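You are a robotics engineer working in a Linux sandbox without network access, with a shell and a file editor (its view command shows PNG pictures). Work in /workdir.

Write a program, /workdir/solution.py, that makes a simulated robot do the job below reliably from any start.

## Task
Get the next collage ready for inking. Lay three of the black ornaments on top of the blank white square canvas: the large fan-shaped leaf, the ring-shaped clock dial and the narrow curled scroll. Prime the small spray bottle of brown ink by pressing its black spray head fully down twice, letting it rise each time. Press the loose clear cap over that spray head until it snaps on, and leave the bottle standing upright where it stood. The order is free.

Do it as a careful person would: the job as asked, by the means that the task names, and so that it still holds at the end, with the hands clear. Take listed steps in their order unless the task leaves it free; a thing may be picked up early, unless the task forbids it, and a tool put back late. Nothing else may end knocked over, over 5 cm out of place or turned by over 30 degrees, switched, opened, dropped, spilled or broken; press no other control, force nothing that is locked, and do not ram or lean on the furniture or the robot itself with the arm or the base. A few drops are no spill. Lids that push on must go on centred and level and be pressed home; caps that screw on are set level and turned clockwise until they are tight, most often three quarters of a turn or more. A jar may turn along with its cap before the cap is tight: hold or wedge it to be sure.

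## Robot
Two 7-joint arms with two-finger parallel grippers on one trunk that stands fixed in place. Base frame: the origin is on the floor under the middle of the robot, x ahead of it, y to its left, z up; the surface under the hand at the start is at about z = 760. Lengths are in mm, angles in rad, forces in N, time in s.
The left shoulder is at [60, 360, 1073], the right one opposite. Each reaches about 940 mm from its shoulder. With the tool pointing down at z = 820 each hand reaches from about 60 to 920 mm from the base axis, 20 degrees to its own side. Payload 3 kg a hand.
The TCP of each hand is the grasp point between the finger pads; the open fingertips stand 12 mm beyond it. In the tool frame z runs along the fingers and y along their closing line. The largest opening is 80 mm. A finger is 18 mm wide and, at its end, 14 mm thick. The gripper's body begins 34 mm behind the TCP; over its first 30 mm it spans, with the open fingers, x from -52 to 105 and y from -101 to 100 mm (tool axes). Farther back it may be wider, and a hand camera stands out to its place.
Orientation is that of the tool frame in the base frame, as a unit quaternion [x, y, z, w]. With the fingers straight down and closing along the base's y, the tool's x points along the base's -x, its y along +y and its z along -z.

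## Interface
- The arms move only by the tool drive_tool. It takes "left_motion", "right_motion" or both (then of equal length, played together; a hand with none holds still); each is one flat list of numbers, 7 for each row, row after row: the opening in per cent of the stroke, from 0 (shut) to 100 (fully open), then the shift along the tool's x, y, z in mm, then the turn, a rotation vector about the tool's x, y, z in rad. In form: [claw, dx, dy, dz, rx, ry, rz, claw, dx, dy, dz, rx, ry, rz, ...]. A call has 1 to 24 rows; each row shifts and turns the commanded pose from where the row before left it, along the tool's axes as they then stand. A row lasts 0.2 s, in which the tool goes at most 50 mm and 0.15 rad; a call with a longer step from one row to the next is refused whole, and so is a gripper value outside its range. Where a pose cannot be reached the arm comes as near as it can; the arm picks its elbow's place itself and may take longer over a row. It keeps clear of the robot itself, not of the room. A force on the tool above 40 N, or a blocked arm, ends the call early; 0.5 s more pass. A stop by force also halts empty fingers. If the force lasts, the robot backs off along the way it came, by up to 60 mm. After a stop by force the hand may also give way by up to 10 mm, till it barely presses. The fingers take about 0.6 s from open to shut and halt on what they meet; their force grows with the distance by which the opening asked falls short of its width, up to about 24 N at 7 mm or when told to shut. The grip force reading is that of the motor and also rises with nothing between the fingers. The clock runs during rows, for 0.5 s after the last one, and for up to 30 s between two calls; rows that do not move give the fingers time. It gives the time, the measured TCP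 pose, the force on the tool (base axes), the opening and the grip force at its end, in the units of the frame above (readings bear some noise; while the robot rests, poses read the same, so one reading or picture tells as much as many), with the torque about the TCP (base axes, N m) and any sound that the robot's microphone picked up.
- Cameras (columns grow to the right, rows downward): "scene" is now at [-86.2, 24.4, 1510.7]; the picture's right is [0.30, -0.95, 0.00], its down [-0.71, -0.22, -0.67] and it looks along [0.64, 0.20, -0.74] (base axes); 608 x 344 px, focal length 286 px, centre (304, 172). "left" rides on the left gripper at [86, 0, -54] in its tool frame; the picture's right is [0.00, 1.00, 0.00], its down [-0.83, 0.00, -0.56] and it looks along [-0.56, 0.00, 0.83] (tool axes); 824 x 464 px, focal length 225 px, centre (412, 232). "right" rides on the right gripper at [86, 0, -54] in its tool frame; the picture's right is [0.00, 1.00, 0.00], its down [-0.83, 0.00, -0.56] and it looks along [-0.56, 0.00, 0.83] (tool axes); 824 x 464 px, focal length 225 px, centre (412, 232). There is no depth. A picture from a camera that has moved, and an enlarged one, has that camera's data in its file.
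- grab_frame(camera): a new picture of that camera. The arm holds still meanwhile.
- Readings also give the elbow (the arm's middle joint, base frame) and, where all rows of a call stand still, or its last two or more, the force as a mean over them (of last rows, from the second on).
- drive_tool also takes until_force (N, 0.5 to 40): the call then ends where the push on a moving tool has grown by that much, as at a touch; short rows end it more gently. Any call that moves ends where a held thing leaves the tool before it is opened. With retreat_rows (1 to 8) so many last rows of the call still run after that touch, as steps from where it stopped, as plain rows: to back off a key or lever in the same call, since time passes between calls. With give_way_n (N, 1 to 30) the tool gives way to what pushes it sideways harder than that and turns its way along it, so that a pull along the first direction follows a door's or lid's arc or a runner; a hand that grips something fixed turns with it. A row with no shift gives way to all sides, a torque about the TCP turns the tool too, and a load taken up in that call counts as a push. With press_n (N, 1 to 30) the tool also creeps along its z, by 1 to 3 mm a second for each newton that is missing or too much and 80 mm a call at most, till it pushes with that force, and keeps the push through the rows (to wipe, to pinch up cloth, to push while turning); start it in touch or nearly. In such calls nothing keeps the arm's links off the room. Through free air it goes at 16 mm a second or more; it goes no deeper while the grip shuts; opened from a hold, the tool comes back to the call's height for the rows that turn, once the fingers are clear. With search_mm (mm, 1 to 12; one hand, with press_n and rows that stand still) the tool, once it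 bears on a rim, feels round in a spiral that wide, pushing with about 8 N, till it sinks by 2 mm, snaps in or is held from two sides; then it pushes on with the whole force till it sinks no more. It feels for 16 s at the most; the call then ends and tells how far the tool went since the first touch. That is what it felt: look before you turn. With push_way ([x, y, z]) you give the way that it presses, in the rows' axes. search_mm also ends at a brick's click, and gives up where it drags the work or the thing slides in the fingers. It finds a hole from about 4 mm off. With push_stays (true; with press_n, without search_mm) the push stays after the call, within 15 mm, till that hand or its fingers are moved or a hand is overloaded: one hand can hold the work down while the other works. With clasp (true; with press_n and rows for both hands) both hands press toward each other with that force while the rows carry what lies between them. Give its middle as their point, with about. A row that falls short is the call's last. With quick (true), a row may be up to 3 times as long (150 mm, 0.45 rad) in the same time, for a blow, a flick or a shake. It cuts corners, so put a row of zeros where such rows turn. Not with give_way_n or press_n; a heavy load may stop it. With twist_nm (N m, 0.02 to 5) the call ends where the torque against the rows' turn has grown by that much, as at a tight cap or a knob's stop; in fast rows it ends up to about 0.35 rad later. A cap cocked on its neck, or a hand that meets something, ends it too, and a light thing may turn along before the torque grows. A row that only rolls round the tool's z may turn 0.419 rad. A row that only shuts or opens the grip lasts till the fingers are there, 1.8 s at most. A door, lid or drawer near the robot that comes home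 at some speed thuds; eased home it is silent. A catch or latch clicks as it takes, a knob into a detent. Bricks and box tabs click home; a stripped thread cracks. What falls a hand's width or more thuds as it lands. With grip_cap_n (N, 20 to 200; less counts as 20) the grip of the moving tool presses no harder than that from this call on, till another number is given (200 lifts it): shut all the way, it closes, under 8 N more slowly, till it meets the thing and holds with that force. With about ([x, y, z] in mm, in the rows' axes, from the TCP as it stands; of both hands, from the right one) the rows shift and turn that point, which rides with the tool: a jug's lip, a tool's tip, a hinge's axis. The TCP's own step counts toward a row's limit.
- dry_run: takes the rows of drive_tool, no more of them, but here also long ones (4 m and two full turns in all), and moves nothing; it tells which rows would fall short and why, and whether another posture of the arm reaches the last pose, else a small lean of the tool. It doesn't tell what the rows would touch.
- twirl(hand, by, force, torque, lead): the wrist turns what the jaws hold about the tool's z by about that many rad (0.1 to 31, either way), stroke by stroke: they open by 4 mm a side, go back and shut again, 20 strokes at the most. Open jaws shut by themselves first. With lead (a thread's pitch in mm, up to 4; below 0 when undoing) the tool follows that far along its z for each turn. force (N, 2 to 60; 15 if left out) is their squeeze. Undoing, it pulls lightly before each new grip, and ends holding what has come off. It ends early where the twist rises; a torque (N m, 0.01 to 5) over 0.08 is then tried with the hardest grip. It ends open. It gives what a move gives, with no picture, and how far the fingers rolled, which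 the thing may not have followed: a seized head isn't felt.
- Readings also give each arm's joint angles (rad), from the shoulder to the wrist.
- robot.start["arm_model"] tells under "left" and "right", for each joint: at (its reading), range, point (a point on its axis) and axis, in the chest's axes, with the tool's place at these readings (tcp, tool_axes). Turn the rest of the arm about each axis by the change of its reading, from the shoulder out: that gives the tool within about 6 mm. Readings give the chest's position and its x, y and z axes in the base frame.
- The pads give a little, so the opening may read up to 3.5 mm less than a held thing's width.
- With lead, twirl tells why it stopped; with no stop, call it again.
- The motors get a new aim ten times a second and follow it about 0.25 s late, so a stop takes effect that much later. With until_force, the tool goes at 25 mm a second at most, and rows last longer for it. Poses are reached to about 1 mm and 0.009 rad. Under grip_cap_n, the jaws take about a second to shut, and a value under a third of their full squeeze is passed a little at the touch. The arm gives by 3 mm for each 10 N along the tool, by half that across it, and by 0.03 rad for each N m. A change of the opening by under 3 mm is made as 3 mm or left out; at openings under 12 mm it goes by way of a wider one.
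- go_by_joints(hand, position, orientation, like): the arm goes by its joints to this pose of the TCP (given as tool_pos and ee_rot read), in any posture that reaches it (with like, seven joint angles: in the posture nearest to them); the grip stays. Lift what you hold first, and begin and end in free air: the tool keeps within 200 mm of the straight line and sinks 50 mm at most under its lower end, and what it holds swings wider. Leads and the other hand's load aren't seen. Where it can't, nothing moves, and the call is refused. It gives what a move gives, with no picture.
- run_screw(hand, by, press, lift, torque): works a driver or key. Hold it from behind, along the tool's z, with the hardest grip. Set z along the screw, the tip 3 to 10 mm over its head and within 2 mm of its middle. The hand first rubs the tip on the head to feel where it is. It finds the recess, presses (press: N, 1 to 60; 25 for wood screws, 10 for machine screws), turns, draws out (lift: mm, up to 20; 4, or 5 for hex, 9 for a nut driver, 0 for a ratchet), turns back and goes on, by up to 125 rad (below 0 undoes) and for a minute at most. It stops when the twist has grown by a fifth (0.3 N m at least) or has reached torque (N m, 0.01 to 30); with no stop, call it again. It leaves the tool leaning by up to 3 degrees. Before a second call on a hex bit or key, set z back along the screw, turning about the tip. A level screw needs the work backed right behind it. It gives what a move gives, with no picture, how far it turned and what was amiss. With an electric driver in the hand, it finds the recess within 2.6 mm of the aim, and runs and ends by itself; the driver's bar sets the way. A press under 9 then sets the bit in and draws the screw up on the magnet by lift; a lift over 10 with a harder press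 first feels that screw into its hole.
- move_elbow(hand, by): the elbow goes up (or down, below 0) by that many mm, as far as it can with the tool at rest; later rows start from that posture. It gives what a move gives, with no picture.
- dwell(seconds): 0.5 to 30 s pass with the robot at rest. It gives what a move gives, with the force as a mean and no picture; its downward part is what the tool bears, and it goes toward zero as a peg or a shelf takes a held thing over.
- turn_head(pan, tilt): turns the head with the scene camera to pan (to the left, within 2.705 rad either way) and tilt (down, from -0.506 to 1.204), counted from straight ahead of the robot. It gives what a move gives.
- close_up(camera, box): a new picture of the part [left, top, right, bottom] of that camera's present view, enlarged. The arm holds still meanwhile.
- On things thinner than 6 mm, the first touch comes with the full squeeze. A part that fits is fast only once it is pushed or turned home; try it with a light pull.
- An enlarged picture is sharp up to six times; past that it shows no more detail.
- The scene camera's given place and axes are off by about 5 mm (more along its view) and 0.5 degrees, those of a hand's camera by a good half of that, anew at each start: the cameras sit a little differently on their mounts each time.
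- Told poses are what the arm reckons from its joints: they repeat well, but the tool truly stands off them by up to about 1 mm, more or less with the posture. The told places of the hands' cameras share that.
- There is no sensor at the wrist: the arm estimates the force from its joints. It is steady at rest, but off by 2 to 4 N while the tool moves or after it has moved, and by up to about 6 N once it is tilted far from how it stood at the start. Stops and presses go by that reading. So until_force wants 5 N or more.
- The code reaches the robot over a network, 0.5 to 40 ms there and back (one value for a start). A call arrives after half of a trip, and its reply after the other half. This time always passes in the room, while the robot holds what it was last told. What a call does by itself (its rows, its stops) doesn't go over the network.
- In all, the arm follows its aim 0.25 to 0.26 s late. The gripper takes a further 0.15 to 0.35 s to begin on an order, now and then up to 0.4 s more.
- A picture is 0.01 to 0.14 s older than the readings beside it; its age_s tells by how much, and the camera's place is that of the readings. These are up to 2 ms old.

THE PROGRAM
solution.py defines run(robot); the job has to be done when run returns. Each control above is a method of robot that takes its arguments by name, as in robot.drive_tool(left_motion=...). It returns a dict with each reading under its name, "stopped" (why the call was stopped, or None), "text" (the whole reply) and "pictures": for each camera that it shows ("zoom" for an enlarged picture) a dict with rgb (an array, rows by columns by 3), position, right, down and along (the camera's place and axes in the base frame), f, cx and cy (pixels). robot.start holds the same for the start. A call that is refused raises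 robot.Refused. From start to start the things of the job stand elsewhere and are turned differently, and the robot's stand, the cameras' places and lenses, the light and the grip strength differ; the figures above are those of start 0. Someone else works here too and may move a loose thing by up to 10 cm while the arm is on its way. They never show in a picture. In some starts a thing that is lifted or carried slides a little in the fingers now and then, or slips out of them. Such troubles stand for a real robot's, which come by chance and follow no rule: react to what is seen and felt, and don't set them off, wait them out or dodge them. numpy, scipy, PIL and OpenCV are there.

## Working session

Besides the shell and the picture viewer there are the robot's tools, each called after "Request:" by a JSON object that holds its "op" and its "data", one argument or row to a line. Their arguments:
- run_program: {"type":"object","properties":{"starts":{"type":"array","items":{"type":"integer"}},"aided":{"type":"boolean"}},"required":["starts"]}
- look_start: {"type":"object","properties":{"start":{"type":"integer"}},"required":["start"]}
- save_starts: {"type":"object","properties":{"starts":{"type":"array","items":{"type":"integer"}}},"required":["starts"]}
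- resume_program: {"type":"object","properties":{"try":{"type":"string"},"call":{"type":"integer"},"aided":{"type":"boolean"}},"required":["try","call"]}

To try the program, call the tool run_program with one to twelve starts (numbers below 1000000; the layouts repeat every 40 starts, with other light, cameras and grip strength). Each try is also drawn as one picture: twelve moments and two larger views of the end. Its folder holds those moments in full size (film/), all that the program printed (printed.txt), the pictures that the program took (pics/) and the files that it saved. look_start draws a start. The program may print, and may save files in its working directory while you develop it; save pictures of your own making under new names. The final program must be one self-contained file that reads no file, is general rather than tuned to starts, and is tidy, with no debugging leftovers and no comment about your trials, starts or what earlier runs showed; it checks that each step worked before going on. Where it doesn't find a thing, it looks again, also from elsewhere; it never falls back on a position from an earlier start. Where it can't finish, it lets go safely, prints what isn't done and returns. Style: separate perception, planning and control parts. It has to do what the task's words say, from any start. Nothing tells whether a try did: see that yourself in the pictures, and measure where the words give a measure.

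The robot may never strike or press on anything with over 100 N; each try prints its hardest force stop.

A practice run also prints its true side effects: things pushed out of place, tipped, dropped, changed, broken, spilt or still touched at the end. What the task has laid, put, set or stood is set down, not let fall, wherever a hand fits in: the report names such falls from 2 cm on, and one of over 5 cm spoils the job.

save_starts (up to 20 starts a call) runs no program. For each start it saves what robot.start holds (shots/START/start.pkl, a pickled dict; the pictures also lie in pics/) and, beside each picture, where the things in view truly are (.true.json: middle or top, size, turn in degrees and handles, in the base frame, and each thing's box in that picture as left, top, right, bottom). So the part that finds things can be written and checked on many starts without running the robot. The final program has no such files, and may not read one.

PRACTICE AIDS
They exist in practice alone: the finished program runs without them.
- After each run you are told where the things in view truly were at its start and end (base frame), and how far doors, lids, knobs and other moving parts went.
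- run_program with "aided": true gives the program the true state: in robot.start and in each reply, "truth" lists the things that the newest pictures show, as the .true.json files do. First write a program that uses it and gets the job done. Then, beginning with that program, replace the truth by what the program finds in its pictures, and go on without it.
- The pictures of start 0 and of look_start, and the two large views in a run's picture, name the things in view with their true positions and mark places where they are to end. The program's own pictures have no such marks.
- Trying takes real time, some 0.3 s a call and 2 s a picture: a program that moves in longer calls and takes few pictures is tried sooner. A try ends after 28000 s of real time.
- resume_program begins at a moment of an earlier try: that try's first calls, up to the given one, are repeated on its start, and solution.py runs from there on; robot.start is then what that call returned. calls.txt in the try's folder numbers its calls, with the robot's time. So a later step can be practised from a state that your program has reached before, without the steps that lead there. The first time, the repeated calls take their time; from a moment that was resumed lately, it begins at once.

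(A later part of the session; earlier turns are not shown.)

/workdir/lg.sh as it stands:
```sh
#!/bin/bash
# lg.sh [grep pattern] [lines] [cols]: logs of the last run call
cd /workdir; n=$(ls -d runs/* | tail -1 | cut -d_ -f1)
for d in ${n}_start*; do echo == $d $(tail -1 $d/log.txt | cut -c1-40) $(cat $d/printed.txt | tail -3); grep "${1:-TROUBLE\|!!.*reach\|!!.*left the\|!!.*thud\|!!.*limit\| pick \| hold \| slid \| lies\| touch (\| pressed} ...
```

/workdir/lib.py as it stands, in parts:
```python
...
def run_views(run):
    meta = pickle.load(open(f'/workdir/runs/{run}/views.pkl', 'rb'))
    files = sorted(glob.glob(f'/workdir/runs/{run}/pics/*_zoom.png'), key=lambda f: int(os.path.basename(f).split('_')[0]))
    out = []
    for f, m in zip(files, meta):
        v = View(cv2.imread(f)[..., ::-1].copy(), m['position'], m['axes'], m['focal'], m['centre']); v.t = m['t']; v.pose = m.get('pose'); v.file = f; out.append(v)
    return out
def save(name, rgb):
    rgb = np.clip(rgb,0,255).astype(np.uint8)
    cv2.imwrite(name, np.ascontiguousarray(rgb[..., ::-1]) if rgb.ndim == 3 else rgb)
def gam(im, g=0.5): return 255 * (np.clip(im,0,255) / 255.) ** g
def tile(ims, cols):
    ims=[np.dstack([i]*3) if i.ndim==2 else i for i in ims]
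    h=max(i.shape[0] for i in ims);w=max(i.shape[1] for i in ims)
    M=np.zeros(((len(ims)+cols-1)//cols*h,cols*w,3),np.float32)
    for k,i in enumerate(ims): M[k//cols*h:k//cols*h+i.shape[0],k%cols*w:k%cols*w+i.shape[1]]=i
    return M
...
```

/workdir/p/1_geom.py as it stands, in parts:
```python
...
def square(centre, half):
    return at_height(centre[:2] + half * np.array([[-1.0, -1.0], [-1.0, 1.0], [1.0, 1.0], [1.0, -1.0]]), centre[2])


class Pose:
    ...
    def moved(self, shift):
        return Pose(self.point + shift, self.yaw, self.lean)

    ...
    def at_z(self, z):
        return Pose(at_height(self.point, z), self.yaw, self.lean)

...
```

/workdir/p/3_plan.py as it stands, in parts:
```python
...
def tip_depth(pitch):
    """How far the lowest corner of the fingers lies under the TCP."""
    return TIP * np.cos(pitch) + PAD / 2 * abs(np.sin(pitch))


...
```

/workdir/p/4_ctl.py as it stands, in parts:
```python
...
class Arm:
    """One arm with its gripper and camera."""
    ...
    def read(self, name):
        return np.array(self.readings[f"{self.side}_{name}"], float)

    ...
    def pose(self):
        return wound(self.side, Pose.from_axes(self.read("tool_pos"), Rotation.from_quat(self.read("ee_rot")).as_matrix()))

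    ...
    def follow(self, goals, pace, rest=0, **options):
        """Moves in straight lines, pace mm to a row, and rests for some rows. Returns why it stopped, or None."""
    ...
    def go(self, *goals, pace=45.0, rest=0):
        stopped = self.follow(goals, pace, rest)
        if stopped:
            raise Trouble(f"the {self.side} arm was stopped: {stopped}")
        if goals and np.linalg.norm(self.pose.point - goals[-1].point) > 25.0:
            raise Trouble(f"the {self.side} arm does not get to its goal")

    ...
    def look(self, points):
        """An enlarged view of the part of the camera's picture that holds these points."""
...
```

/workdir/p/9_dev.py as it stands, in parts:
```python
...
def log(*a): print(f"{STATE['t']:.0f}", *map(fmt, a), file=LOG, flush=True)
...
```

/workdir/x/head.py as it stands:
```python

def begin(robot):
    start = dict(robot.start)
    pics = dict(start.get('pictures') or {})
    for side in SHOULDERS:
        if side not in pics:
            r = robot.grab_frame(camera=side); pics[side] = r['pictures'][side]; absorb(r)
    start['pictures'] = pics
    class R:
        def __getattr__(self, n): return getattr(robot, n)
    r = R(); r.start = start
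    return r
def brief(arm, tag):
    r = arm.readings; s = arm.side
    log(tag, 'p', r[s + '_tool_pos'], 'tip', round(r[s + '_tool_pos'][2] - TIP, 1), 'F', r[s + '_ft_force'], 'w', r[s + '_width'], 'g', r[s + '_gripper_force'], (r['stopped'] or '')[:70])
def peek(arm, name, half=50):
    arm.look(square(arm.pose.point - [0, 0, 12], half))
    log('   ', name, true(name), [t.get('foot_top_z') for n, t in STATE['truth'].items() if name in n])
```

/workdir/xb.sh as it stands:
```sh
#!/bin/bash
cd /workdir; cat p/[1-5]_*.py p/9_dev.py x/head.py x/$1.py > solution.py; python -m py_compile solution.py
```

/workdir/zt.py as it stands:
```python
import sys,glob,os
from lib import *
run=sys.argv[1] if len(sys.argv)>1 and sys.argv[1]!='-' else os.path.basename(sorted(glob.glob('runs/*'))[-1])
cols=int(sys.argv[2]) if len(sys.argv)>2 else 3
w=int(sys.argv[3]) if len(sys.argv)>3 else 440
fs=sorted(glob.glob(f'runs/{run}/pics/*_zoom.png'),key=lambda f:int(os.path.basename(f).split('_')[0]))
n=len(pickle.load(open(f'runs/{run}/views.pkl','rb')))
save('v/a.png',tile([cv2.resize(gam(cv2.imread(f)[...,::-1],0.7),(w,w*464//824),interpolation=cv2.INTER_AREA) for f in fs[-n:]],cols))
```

Request:
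{"op": "run_program", "data": {
  "starts": [11,9,16,52],
  "aided": true
}}

```text
start 11: the program ran to its end; ended at 1265 s after 660 calls; force stops 3, the hardest at 98 N; side effects: scroll ornament is still touched; picture: runs/030_start11/film.png
truly, at the start (base frame, mm): acanthus leaf ornament middle [682.0, 22.0, 764.0], turned -90.0 degrees; blank canvas middle [295.0, 219.0, 768.0], turned -96.0 degrees; clock dial ornament middle [780.0, 51.0, 775.0], turned -67.0 degrees; scroll ornament middle [700.0, -58.0, 763.0], turned -90.0 degrees; brown ink mister spray head middle [420.0, -170.0, 859.0], slid to -0.0 (shut 0.0, open 5.0); brown ink mister pump collar middle [420.0, -170.0, 806.0], turned -90.0 degrees; paper violet middle [558.0, 242.0, 789.0], turned -90.0 degrees; paper violet middle [616.0, 228.0, 789.0], turned -90.0 degrees; paper violet middle [593.0, 271.0, 789.0], turned -90.0 degrees; paper violet middle [556.0, 298.0, 789.0], turned -90.0 degrees; trinket dish middle [593.0, 271.0, 782.0], turned -90.0 degrees; pressed sisal pad middle [593.0, 271.0, 774.0], turned -90.0 degrees; paper violet middle [639.0, 276.0, 789.0], turned -90.0 degrees; paper violet middle [604.0, 316.0, 789.0], turned -90.0 degrees; teal ink mister spray head middle [580.0, -480.0, 859.0], slid to -0.0 (shut 0.0, open 5.0); teal ink mister clear overcap middle [580.0, -480.0, 856.0], turned -90.0 degrees
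truly, at the end (base frame, mm): acanthus leaf ornament middle [337.0, 247.0, 779.0], turned -161.0 degrees; blank canvas middle [294.0, 220.0, 768.0], turned -95.0 degrees; clock dial ornament middle [327.0, 180.0, 778.0], turned -80.0 degrees; scroll ornament middle [199.0, 679.0, 1088.0], turned -1.0 degrees; brown ink mister pump collar middle [418.0, -171.0, 806.0], turned -93.0 degrees
truly, parts that move: brown ink mister spray head slides from 0 (shut) to 5 (open) mm: -0 at the start, -0 to 5 on the way, -0 at the end; teal ink mister spray head slides from 0 (shut) to 5 (open) mm: -0 at the start, -0 to -0 on the way, -0 at the end; water mister spray head slides from 0 (shut) to 5 (open) mm: -0 at the start, -0 to -0 on the way, -0 at the end
Not done: laying the scroll (the left arm does not get to its goal)

start 9: the program ran to its end; ended at 451 s after 284 calls; force stops 0; side effects: none; picture: runs/030_start9/film.png
truly, at the start (base frame, mm): acanthus leaf ornament middle [782.0, 22.0, 764.0], turned -90.0 degrees; blank canvas middle [415.0, 255.0, 768.0], turned -1.0 degrees; clock dial ornament middle [685.0, 96.0, 762.0], turned -65.0 degrees; scroll ornament middle [800.0, -58.0, 763.0], turned -90.0 degrees; brown ink mister spray head middle [520.0, -170.0, 859.0], slid to -0.0 (shut 0.0, open 5.0); brown ink mister pump collar middle [520.0, -170.0, 806.0], turned -90.0 degrees; brown ink mister middle [520.0, -170.0, 797.0], turned -90.0 degrees; brown ink mister clear overcap middle [490.0, -270.0, 775.0], turned -90.0 degrees; paper violet middle [658.0, 242.0, 789.0], turned -90.0 degrees; paper violet middle [656.0, 298.0, 789.0], turned -90.0 degrees; paper violet middle [693.0, 272.0, 789.0], turned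 -90.0 degrees; trinket dish middle [693.0, 272.0, 782.0], turned -90.0 degrees; paper violet middle [715.0, 228.0, 789.0], turned -90.0 degrees; pressed sisal pad middle [693.0, 272.0, 774.0], turned -90.0 degrees; paper violet middle [704.0, 316.0, 789.0], turned -90.0 degrees; teal ink mister spray head middle [680.0, -480.0, 859.0], slid to -0.0 (shut 0.0, open 5.0)
truly, at the end (base frame, mm): acanthus leaf ornament middle [449.0, 293.0, 779.0], turned -60.0 degrees; blank canvas middle [415.0, 254.0, 768.0], turned 0.0 degrees; clock dial ornament middle [450.0, 218.0, 778.0], turned -64.0 degrees; scroll ornament middle [393.0, 207.0, 779.0], turned -27.0 degrees; brown ink mister spray head middle [520.0, -172.0, 859.0], slid to -0.0 (shut 0.0, open 5.0); brown ink mister pump collar middle [520.0, -172.0, 806.0], turned -90.0 degrees
truly, parts that move: brown ink mister spray head slides from 0 (shut) to 5 (open) mm: -0 at the start, -0 to 5 on the way, -0 at the end; teal ink mister spray head slides from 0 (shut) to 5 (open) mm: -0 at the start, -0 to -0 on the way, -0 at the end; water mister spray head slides from 0 (shut) to 5 (open) mm: -0 at the start, -0 to -0 on the way, -0 at the end

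start 16: the program ran to its end; ended at 504 s after 311 calls; force stops 1, the hardest at 44 N; side effects: none; picture: runs/030_start16/film.png
truly, at the start (base frame, mm): acanthus leaf ornament middle [782.0, 22.0, 764.0], turned -90.0 degrees; blank canvas middle [425.0, 241.0, 768.0], turned -117.0 degrees; clock dial ornament middle [645.0, -148.0, 762.0], turned -142.0 degrees; scroll ornament middle [800.0, -58.0, 763.0], turned -90.0 degrees; brown ink mister spray head middle [520.0, -170.0, 859.0], slid to -0.0 (shut 0.0, open 5.0); brown ink mister pump collar middle [520.0, -170.0, 806.0], turned -90.0 degrees; teal ink mister spray head middle [680.0, -480.0, 859.0], slid to -0.0 (shut 0.0, open 5.0); teal ink mister clear overcap middle [680.0, -480.0, 856.0], turned -90.0 degrees; paper violet middle [658.0, 242.0, 789.0], turned -90.0 degrees; paper violet middle [716.0, 228.0, 789.0], turned -90.0 degrees; teal ink mister pump collar middle [680.0, -480.0, 806.0], turned -90.0 degrees; paper violet middle [693.0, 271.0, 789.0], turned -90.0 degrees; trinket dish middle [693.0, 271.0, 782.0], turned -90.0 degrees; brown ink mister clear overcap middle [490.0, -270.0, 775.0], turned -90.0 degrees; paper violet middle [656.0, 298.0, 789.0], turned -90.0 degrees; pressed sisal pad middle [693.0, 271.0, 774.0], turned -90.0 degrees
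truly, at the end (base frame, mm): acanthus leaf ornament middle [375.0, 230.0, 779.0], turned -172.0 degrees; blank canvas middle [425.0, 241.0, 768.0], turned -117.0 degrees; clock dial ornament middle [472.0, 257.0, 778.0], turned -140.0 degrees; scroll ornament middle [441.0, 180.0, 779.0], turned -57.0 degrees; brown ink mister pump collar middle [518.0, -171.0, 806.0], turned -91.0 degrees
truly, parts that move: brown ink mister spray head slides from 0 (shut) to 5 (open) mm: -0 at the start, -0 to 5 on the way, -0 at the end; teal ink mister spray head slides from 0 (shut) to 5 (open) mm: -0 at the start, -0 to -0 on the way, -0 at the end; water mister spray head slides from 0 (shut) to 5 (open) mm: -0 at the start, -0 to -0 on the way, -0 at the end

start 52: the program ran to its end; ended at 488 s after 340 calls; force stops 0; side effects: none; picture: runs/030_start52/film.png
truly, at the start (base frame, mm): acanthus leaf ornament middle [681.0, 172.0, 764.0], turned -90.0 degrees; blank canvas middle [359.0, 140.0, 768.0], turned 107.0 degrees; clock dial ornament middle [777.0, 210.0, 766.0], turned -41.0 degrees; scroll ornament middle [700.0, 92.0, 763.0], turned -90.0 degrees; brown ink mister spray head middle [420.0, -20.0, 859.0], slid to -0.0 (shut 0.0, open 5.0); brown ink mister pump collar middle [420.0, -20.0, 806.0], turned -90.0 degrees; teal ink mister spray head middle [580.0, -330.0, 859.0], slid to -0.0 (shut 0.0, open 5.0); teal ink mister clear overcap middle [580.0, -330.0, 856.0], turned -90.0 degrees; teal ink mister pump collar middle [580.0, -330.0, 806.0], turned -90.0 degrees; filigree diamond ornament middle [650.0, -160.0, 762.0], turned -90.0 degrees; keyhole ornament middle [650.0, -100.0, 763.0], turned -90.0 degrees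; teal ink mister middle [580.0, -330.0, 797.0], turned -90.0 degrees; paper violet middle [558.0, 392.0, 789.0], turned -90.0 degrees; paper violet middle [615.0, 378.0, 789.0], turned -90.0 degrees; paper violet middle [593.0, 422.0, 789.0], turned -90.0 degrees; paper violet middle [556.0, 448.0, 789.0], turned -90.0 degrees
truly, at the end (base frame, mm): acanthus leaf ornament middle [377.0, 187.0, 779.0], turned -43.0 degrees; blank canvas middle [358.0, 137.0, 768.0], turned 107.0 degrees; clock dial ornament middle [403.0, 115.0, 778.0], turned 166.0 degrees; scroll ornament middle [301.0, 159.0, 779.0], turned -107.0 degrees; brown ink mister spray head middle [417.0, -24.0, 859.0], slid to -0.0 (shut 0.0, open 5.0); brown ink mister pump collar middle [417.0, -24.0, 806.0], turned -90.0 degrees
truly, parts that move: brown ink mister spray head slides from 0 (shut) to 5 (open) mm: -0 at the start, -0 to 5 on the way, -0 at the end; teal ink mister spray head slides from 0 (shut) to 5 (open) mm: -0 at the start, -0 to -0 on the way, -0 at the end; water mister spray head slides from 0 (shut) to 5 (open) mm: -0 at the start, -0 to -0 on the way, -0 at the end
```

```bash
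cd /workdir && ./lg.sh
```

```text
== runs/030_start11 1265 end Not done: laying the scroll (the left arm does not get to its goal)
147 TROUBLE put_cap_on the bottle does not show under the cap
182 TROUBLE put_cap_on the bottle does not show under the cap
220 pressed 0.50 11.30 False
239 pressed 0.30 14.40 False
262 pressed 7.30 22.50 True
333   lies -2.04 0.38 -451.37 39.29
333 pick dial left (778.98 50.36 785.76) 0.09 0.00 57.58 19.56
349 touch (1.02 -0.36) 762.80 1.50
352    !! left (779.80 50.90 775.30) stopped in row 2 (left hand): the held thing left the tool; the commanded pose is now the mea
352 hold 680 ((605.24 -117.23 775.41) (0.12 -0.27) (33.62 32.27))
371 slid 1.00 (0.21 0.49 0) (-0.04 0.01) 0.12 None
402   lies -0.08 0.01 9.32 197.48
413   lies -14.96 0.05 -345.20 31.10
413 pick leaf left (662.98 32.29 771.81) 5.16 0.00 62.68 113.35
422 touch (-0.48 0.21) 762.50 0.10
449   lies -0.14 0.01 8.06 9.86
466   lies -16.13 0.02 -383.27 208.40
466 pick scroll left (698 -56.48 771.97) 6.04 0.10 24.39 19.74
488 touch (0.70 -0.52) 762.86 -0.50
502    !! left (262.40 173.40 788.90) stopped in row 10 (left hand): the force on the tool passed its limit at 98 N (the readings 
502    !! left (262.30 173.40 789) stopped in row 1 (left hand): the force on the tool passed its limit at 79 N (the readings are 
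503    !! left (262.30 173.10 789.40) stopped in row 1 (left hand): the force on the tool passed its limit at 77 N (the readings a
503 TROUBLE lay the left arm was stopped: stopped in row 1 (left hand): the force on the tool passed its limit at 77 N (the readin
562    !! left (694.20 -101.30 1044.80) None (left hand out of reach, approached as far as the arm can: row 7 (row 7: the arm is s
562 TROUBLE lay the left arm does not get to its goal
609    !! left (689.80 -134.60 958.10) None (left hand out of reach, approached as far as the arm can: row 21 (row 21: the arm is 
611 TROUBLE lay the left arm does not get to its goal
612    !! left (692.50 -131.90 953.60) None (left hand out of reach, approached as far as the arm can: row 1 (row 1: the arm is st
648    !! left (686.30 -139.20 960.20) None (left hand out of reach, approached as far as the arm can: row 20 (row 20: the arm is 
651 TROUBLE lay the left arm does not get to its goal
652    !! left (690.40 -137.30 956.10) None (left hand out of reach, approached as far as the arm can: row 1 (row 1: the arm is st
694    !! left (685.40 -139.70 962.30) None (left hand out of reach, approached as far as the arm can: row 20 (row 20: the arm is 
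695 TROUBLE lay the left arm does not get to its goal
696    !! left (687.80 -137.80 958.10) None (left hand out of reach, approached as far as the arm can: row 1 (row 1: the arm is st
705   lies 0.31 0.01 8.58 9.83
713   lies 0.45 0.03 8.25 9.61
759    !! left (687.10 -139.70 958.10) None (left hand out of reach, approached as far as the arm can: row 21 (row 21: the arm is 
762 TROUBLE lay the left arm does not get to its goal
762    !! left (689.50 -138.50 953.50) None (left hand out of reach, approached as far as the arm can: row 1 (row 1: the arm is st
821    !! left (694.80 -100.90 1046.10) None (left hand out of reach, approached as far as the arm can: row 7 (row 7: the arm is s
== runs/030_start16 504 end
182 pressed -0.20 17.10 False
212 pressed 7.60 14.10 True
311   lies -15.33 0.01 -330.92 130.70
311 pick dial right (645.86 -146.97 772.47) 2.62 0.00 57.58 174.93
325 touch (1.24 -0.63) 761.90 0.50
363   lies 0.36 0.02 10.03 197.48
377   lies -14.46 0.02 -372.29 24.05
377 pick leaf left (778.55 26.30 772.34) 5.07 0.00 62.68 8.54
388 touch (1.25 -0.10) 761.50 0.80
405    !! left (377 229.30 787.90) stopped in row 10 (left hand): the force on the tool passed its limit at 44 N (the readings are
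419   lies 0.45 0.02 11.97 36.24
437   lies -14.74 0.03 -423.71 209.92
437 pick scroll right (798.05 -60.82 772.62) 5.93 0.00 24.39 4.49
450 touch (0.85 0.22) 762.30 1.10
487   lies -0.30 0.06 8.49 28.49
494   lies 0.11 0.02 9.98 31.63
500   lies -0.16 0.02 11.58 27.35
== runs/030_start52 488 end
154 TROUBLE put_cap_on the cap does not pass over the spray head
202 pressed 8.60 18.80 True
274   lies -12.19 0.10 -372.73 39.90
274 pick dial left (776.01 209.16 775.61) 4.36 0.00 57.58 68.96
286 touch (0.49 0.44) 762.40 1.50
289    !! left (776.40 209.70 774.90) stopped in row 2 (left hand): the held thing left the tool; the commanded pose is now the me
290 hold 854 ((608.64 36.88 775.41) (0.18 -0.24) (33.82 34.72))
311 slid 1.00 (-0.75 0.17 6) (-0.15 0.04) 0.14 (815.84 217 780.24)
312 slid 1.40 (-0.52 0.44 6) (-0.19 0.06) 0.14 None
327    !! left (446.30 115.40 831.60) stopped in row 12 (left hand): the held thing left the tool; the commanded pose is now the m
328 TROUBLE lay the left arm was stopped: stopped in row 12 (left hand): the held thing left the tool; the commanded pose is now t
345   lies -16.04 0.07 -80.79 132.40
345 pick dial left (504.12 100.95 771.76) 5.67 0.00 57.58 236.15
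354 touch (0.08 0.15) 761.00 1.60
379   lies 1.52 0.00 10.43 197.48
386   lies -14.99 0.01 -280.77 20.24
386 pick leaf left (689.52 169.76 771.80) 4.96 0.00 62.68 141.63
394 touch (0.18 0.14) 762.10 0.50
426   lies 0.43 0.01 4.36 22.76
434   lies -14.77 0.01 -270.72 210.83
434 pick scroll left (703.93 77.03 772.51) 5.87 0.00 24.39 96.57
444 touch (0.87 0.07) 761.80 2.50
470   lies 0.15 0.02 7.00 24.25
477   lies 1.31 0.00 9.50 22.02
484   lies 0.36 0.02 4.38 22.76
== runs/030_start9 451 end
184 pressed 7.59 19.90 True
276   lies -14.15 0.01 -224.27 54.75
276 pick dial left (684.98 96.05 773.65) 5.06 0.00 57.58 121.39
288 touch (0.62 0.05) 762.00 0.80
314   lies 1.51 0.01 9.59 197.48
324   lies -13.70 0.01 -325.91 28.53
324 pick leaf left (781.32 27.60 773.10) 5.06 0.00 62.68 6.69
335 touch (0.08 -0.90) 761.90 1.50
363   lies 1.42 0.01 9.04 22.82
380   lies -13.86 0.04 -340.22 210.14
380 pick scroll right (799.20 -60.28 773.96) 5.91 -0.05 24.39 10.34
394 touch (-0 -0.12) 762.07 0.60
434   lies 1.61 0.01 7.30 8.10
440   lies 1.58 0.01 11.02 7.73
447   lies 1.66 0.01 8.39 22.91
```

```bash
cd /workdir && awk '$1>=486 && $1<=504' runs/030_start11/log.txt | cut -c1-420 | grep -v "pinch"; echo; awk '$1>=398 && $1<=408' runs/030_start16/log.txt | cut -c1-300; grep -h " down " runs/030_start*/log.txt; awk '$2>=498 && $2<=504' runs/030_start11/calls.txt | tr '\n' ';'; awk '$2>=400 && $2<=408' runs/030_start16/calls.txt | tr '\n' ';'; python - <<'E'
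from lib import *
a=[v for v in run_views('030_start11') if 496<v.t<501][-1]; b=[v for v in run_views('030_start16') if 398<v.t<403][-1]
save('v/a.png',tile([gam(a.rgb,0.7),gam(b.rgb,0.7)],2))
E
```

```text
488 touch (0.70 -0.52) 762.86 -0.50
493 lifted 24.20 22.80
493 place (262.32 173.10 790.14) 5.93 22.49 249.41 830.00
498    [truth] scroll ornament (696 -55 763) -> (261 177 812) 0
498 canvas again 0.53 (true (261 177 812) -87 0)
502    !! left (262.40 173.40 788.90) stopped in row 10 (left hand): the force on the tool passed its limit at 98 N (the readings are from after the stop); the commanded pose is now the measured one ()
502 down (0.08 0.30 -1.24) -0.60 23.50
502    !! left (262.30 173.40 789) stopped in row 1 (left hand): the force on the tool passed its limit at 79 N (the readings are from after the stop); the commanded pose is now the measured one ()
503    !! left (262.30 173.10 789.40) stopped in row 1 (left hand): the force on the tool passed its limit at 77 N (the readings are from after the stop); the commanded pose is now the measured one ()
503 TROUBLE lay the left arm was stopped: stopped in row 1 (left hand): the force on the tool passed its limit at 77 N (the readings are from after the stop); the commanded pose is now the measured one

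398    [truth] acanthus leaf ornament (374 228 814) -> (417 238 996) 0
398 canvas ((424 242 777) 62 0.76) (true (425 241 768) -117 0)
398 place (376.72 229.76 789.30) 3.67 64.45 302.68 830.00
401 canvas again True (true (417 238 996) -172 0)
405    !! left (377 229.30 787.90) stopped in row 10 (left hand): the force on the tool passed its limit at 44 N (the readings are from after the stop); the commanded pose is now the measured one ()
405 down (0.28 -0.46 -1.40) 2.40 62.40
389 down (-1.22 -0.12 -0.50) 2.40 55.90
434 down (0.50 0.48 -1) 4.20 62.60
502 down (0.08 0.30 -1.24) -0.60 23.50
338 down (0.71 0.21 -0.70) 0.90 56.40
405 down (0.28 -0.46 -1.40) 2.40 62.40
463 down (-0.10 0.21 0.80) -0.80 23.50
366 down (-0.86 -0.69 -2.40) 5.50 56.40
405 down (0.39 0.36 -1.40) 1.10 62.40
457 down (-1.44 0.73 -2.70) 7.20 23.80
301 down (-1.20 0.20 -2) 1.00 56.30
349 down (-0.70 0 -1.80) 9.00 62.60
408 down (-0.40 0.20 -1.43) 4.40 23.90
337 498.1 s drive_tool;338 498.1 s close_up;339 499.3 s drive_tool;340 501.7 s drive_tool;341 502.4 s drive_tool;342 503.0 s drive_tool;248 401.4 s drive_tool;249 402.5 s drive_tool;250 405.2 s drive_tool;251 405.9 s drive_tool;252 407.0 s drive_tool;Traceback (most recent call last):
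  File "<stdin>", line 2, in <module>
IndexError: list index out of range
```

View /workdir/v/a.png

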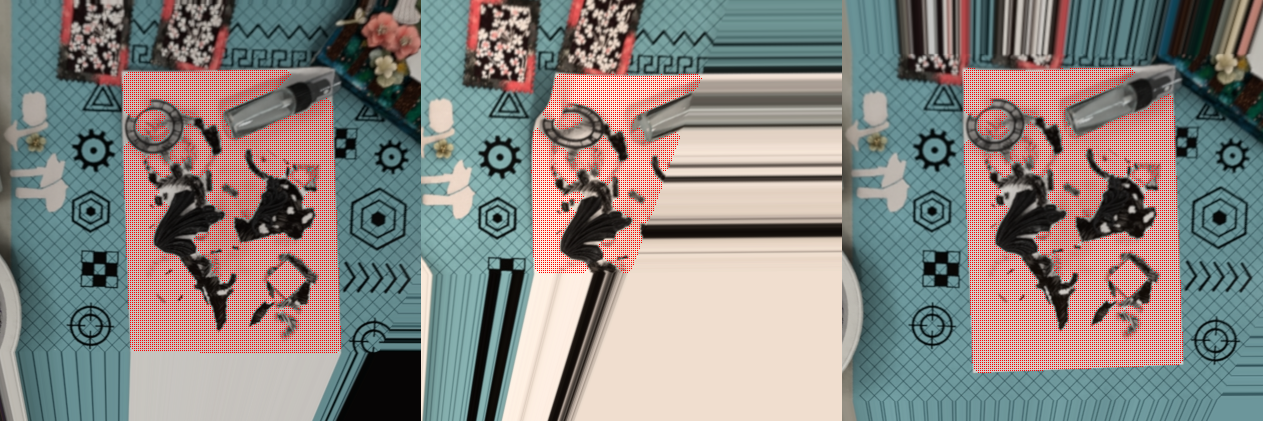

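```bash
cd /workdir && cat > x/spike.py <<'E'
def run(robot):
    robot = begin(robot)
    L = Arm(robot, 'left')
    L.opening = L.width - 8.0
    p = L.pose
    def descend(p, tag):
        L.go(p.at_z(795.0), pace=4.0, rest=1)
        for z in np.arange(791.5, 786.9, -0.6):
            s = L.follow([p.at_z(z)], 2.0, rest=2)
            log(tag, z, L.pose.point[2] - tip_depth(0.1), L.read('ft_force'), (s or '')[30:85])
            if s: break
        L.look(square(L.pose.point - [0, 0, 12], 45))
        log([(t['centre'], t.get('tilt'), t.get('foot_top_z')) for n, t in STATE['truth'].items() if n in ('scroll ornament', 'blank canvas')])
        for _ in range(3):
            if not L.follow([L.pose.at_z(796.0)], 4.0): break
    descend(p, 'same')
    descend(p.moved([0, 45, 0]), 'inside')
    descend(p, 'same')
E
./xb.sh spike
```

```text
(no output)
```

Request:
{"op": "resume_program", "data": {
  "try": "030_start11",
  "call": 339,
  "aided": true
}}

```text
start 11: the program ran to its end; ended at 530 s after 28 calls; force stops 3, the hardest at 80 N; side effects: scroll ornament is still touched; picture: runs/031_start11/film.png
truly, at the start (base frame, mm): acanthus leaf ornament middle [682.0, 22.0, 764.0], turned -90.0 degrees; blank canvas middle [295.0, 219.0, 768.0], turned -96.0 degrees; clock dial ornament middle [780.0, 51.0, 775.0], turned -67.0 degrees; scroll ornament middle [700.0, -58.0, 763.0], turned -90.0 degrees; brown ink mister spray head middle [420.0, -170.0, 859.0], slid to -0.0 (shut 0.0, open 5.0); brown ink mister pump collar middle [420.0, -170.0, 806.0], turned -90.0 degrees; paper violet middle [558.0, 242.0, 789.0], turned -90.0 degrees; paper violet middle [616.0, 228.0, 789.0], turned -90.0 degrees; paper violet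 middle [593.0, 271.0, 789.0], turned -90.0 degrees; paper violet middle [556.0, 298.0, 789.0], turned -90.0 degrees; trinket dish middle [593.0, 271.0, 782.0], turned -90.0 degrees; pressed sisal pad middle [593.0, 271.0, 774.0], turned -90.0 degrees; paper violet middle [639.0, 276.0, 789.0], turned -90.0 degrees; paper violet middle [604.0, 316.0, 789.0], turned -90.0 degrees; teal ink mister spray head middle [580.0, -480.0, 859.0], slid to -0.0 (shut 0.0, open 5.0); teal ink mister clear overcap middle [580.0, -480.0, 856.0], turned -90.0 degrees
truly, at the end (base frame, mm): acanthus leaf ornament middle [336.0, 247.0, 779.0], turned -161.0 degrees; blank canvas middle [294.0, 220.0, 768.0], turned -95.0 degrees; clock dial ornament middle [327.0, 180.0, 778.0], turned -80.0 degrees; scroll ornament middle [261.0, 175.0, 785.0], turned -83.0 degrees; brown ink mister pump collar middle [418.0, -171.0, 806.0], turned -93.0 degrees; trinket dish middle [593.0, 271.0, 782.0], turned -90.0 degrees; pressed sisal pad middle [593.0, 271.0, 774.0], turned -90.0 degrees; brown ink mister middle [418.0, -171.0, 797.0], turned -93.0 degrees; stout mushroom cut-out middle [709.0, 169.0, 761.0], turned -90.0 degrees
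truly, parts that move: brown ink mister spray head slides from 0 (shut) to 5 (open) mm: -0 at the start, -0 to 5 on the way, -0 at the end; teal ink mister spray head slides from 0 (shut) to 5 (open) mm: -0 at the start, -0 to -0 on the way, -0 at the end; water mister spray head slides from 0 (shut) to 5 (open) mm: -0 at the start, -0 to -0 on the way, -0 at the end
```

```bash
cd /workdir && python zt.py - 3 500; grep -v "\[truth\|!!" $(ls -d runs/* | tail -1)/log.txt | cut -c1-150
```

```text
502 same 791.50 778.16 (0.10 -1 0.40) 
503 same 790.90 778.16 (0.30 -1.10 -0.40) 
504 same 790.30 777.56 (0.20 -0.90 0.60) 
505 same 789.70 776.36 (0.50 -1 0.20) 
506 same 789.10 776.26 (0.10 -1 1.20) 
507 same 788.50 776.06 (0 -0.60 1) the force on the tool passed its limit at 68 N (the rea
507 (((294 220 768) 0 (759 776)) ((261 175 778) 0 (776 780)))
514 inside 791.50 778.36 (0.10 -0.60 -0.20) 
515 inside 790.90 777.26 (-0.60 -0.10 0.30) 
516 inside 790.30 777.26 (-0.40 1 0.40) 
518 inside 789.70 776.46 (-0.70 0.40 1.70) 
519 inside 789.10 776.46 (-0.20 0.80 0.50) 
520 inside 788.50 775.36 (-0.10 0.10 2.60) 
521 inside 787.90 775.06 (0.20 -0.20 2.40) the force on the tool passed its limit at 80 N (the rea
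521 (((294 220 767) 0 (759 776)) ((261 220 777) 0 (775 779)))
526 same 791.50 777.66 (-0.10 -0.20 0.70) 
527 same 790.90 777.56 (-0.60 -0.50 0.60) 
528 same 790.30 777.66 (0 -0.10 -0.10) 
529 same 789.70 776.96 (0.20 -0.80 -1.10) the force on the tool passed its limit at 41 N (the rea
529 (((294 220 768) 0 (760 777)) ((261 175 779) 0 (777 781)))
```

View /workdir/v/a.png

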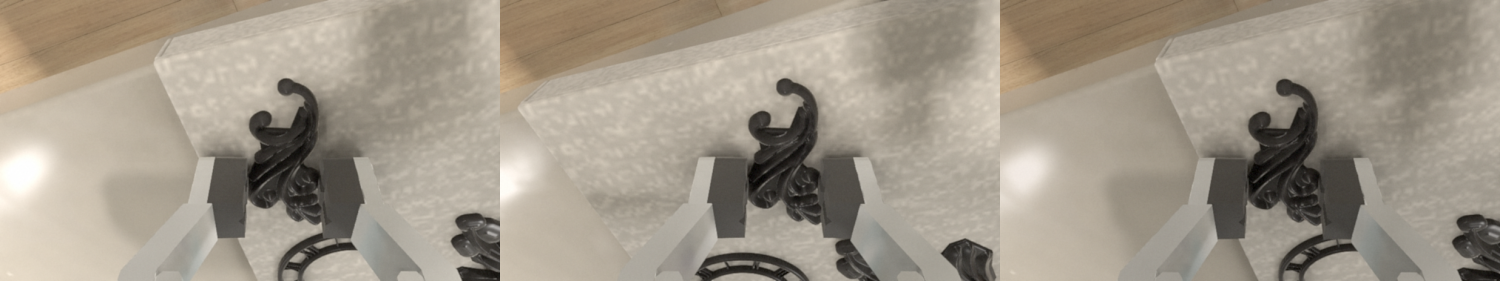

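```bash
cd /workdir && for s in 11 52 16; do echo == $s; awk '$1>=125 && $1<=265' runs/030_start$s/log.txt | grep "level touch\|seat\|mouth\|hook\|pressed\|TROUBLE\|truth.*cap\|snap\|disc.*775" | cut -c1-140 | head -32; done; python - <<'E'
from lib import *
a=[v for v in run_views('030_start11') if 135<v.t<240 and v.focal>900]
print([v.t for v in a])
b=[v for v in run_views('030_start52') if 140<v.t<200]
print([(v.t,round(v.focal)) for v in b])
save('v/a.png',tile([cv2.resize(gam(v.rgb,0.6),(412,232),interpolation=cv2.INTER_AREA) for v in a[:8]+b[:8]],4))
E
```

```text
== 11
132    [truth] brown ink mister clear overcap (390 -270 775) -> (421 -171 914) 0
138 level touch -0.10 0.30
139    [truth] brown ink mister clear overcap (421 -171 914) -> (421 -171 866) 0
139 seat (-0.14 -1.23) 0.45
147 TROUBLE put_cap_on the bottle does not show under the cap
152    [truth] brown ink mister clear overcap (421 -171 866) -> (391 -270 776) 0
166    [truth] brown ink mister clear overcap (391 -270 776) -> (420 -170 914) 0
172 level touch 0.10 0.90
173    [truth] brown ink mister clear overcap (420 -170 914) -> (421 -170 866) 0
173 seat (-0.08 -1.07) 0.42
182 TROUBLE put_cap_on the bottle does not show under the cap
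186    [truth] brown ink mister clear overcap (421 -170 866) -> (391 -269 776) 0
201    [truth] brown ink mister clear overcap (391 -269 776) -> (421 -170 914) 0
207 level touch 0.30 2.50
208    [truth] brown ink mister clear overcap (421 -170 914) -> (420 -170 866) 0
208 seat (-0.23 -1.08) 0.47
208 mouth (-0.02 0 24.80) (0.96 -0.76 24.80) 0.85
214 hook 0.11 -1.06 (-0.52 0.26 -0.06) 1.00
217 hooked 1.24 5.60
220 pressed 0.50 11.30 False
223 seat (0.10 -0.13) 0.54
223 mouth (0.96 -0.76 24.80) (1.14 -0.71 24.80) 0.85
228 hook -0.11 -1.23 (-0.06 -0.40 0.01) 1.20
233 hook -0.11 -1.02 (-0.11 0.04 0.01) 2.10
236 hooked 1.18 7.30
239 pressed 0.30 14.40 False
241 seat (0.43 0.19) 0.47
241 mouth (1.14 -0.71 24.80) (0.54 -0.85 24.80) 0.85
246 hook 0.11 -1.00 (-0.25 0.38 -0.04) 1.30
250 hook 0.11 -0.90 (-0.26 0.07 -0.04) 1.30
254 hooked 1.99 8.00
262    !! right (421 -169.20 865.50) None (heard: snap)
== 52
125 disc (391.05 -119.78 790) 11.16 0.80 (true (390 -120 775) -90 0)
141    [truth] brown ink mister clear overcap (390 -120 775) -> (421 -20 913) 0
154 TROUBLE put_cap_on the cap does not pass over the spray head
158    [truth] brown ink mister clear overcap (421 -20 913) -> (391 -120 776) 0
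172    [truth] brown ink mister clear overcap (391 -120 776) -> (420 -21 914) 0
178 level touch 0.10 0.90
179    [truth] brown ink mister clear overcap (420 -21 914) -> (422 -21 866) 0
179 seat (-0.08 -0.59) 0.87
179 mouth (-0.24 -0 25.20) (-0.19 -0.45 25.20) 0.81
185 hook 0.11 -1.14 (-1.49 -0.41 -0.17) 3.70
190 hook 0.11 -0.93 (0.50 -0.18 0.05) 1.30
197 hooked 1.27 19.90
202    !! right (420.60 -20.60 864.60) None (heard: snap)
202 pressed 8.60 18.80 True
206    [truth] brown ink mister clear overcap (422 -21 866) -> (417 -24 856) 0
== 16
151 disc (490.41 -268.82 790) 11.19 0.81 (true (490 -270 775) -90 0)
164    [truth] brown ink mister clear overcap (490 -270 775) -> (519 -171 914) 0
170 level touch -0.10 -0.60
171    [truth] brown ink mister clear overcap (519 -171 914) -> (519 -172 866) 0
171 seat (0.37 0.39) 0.61
171 mouth (0.03 0 25) (-0.20 0.95 25) 0.83
176 hook 0.11 -0.72 (0.18 -0.01 0.02) 0.80
182 hooked -0.20 17.10
182 pressed -0.20 17.10 False
185 seat (0.11 -0.10) 0.59
185 mouth (-0.20 0.95 25) (-0.28 0.65 25) 0.84
190 hook -0.11 -1.19 (-0.13 -0.64 0.02) -0.30
195 hook -0.11 -1.08 (-0.34 -0.35 0.03) 1.10
201 hook -0.11 -1.28 (-0.39 -0.76 0.04) 0.00
205 hooked 1.32 8.50
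212    !! right (520.40 -171.20 865.40) None (heard: snap)
212 pressed 7.60 14.10 True
217    [truth] brown ink mister clear overcap (520 -171 867) -> (518 -171 856) 0
[138.9, 153.5, 155.4, 172.7, 188.0, 189.9, 208.4, 222.9]
[(140.6, 766), (158.2, 891), (160.0, 956), (161.9, 909), (165.4, 762), (172.1, 768), (179.2, 1338)]
```

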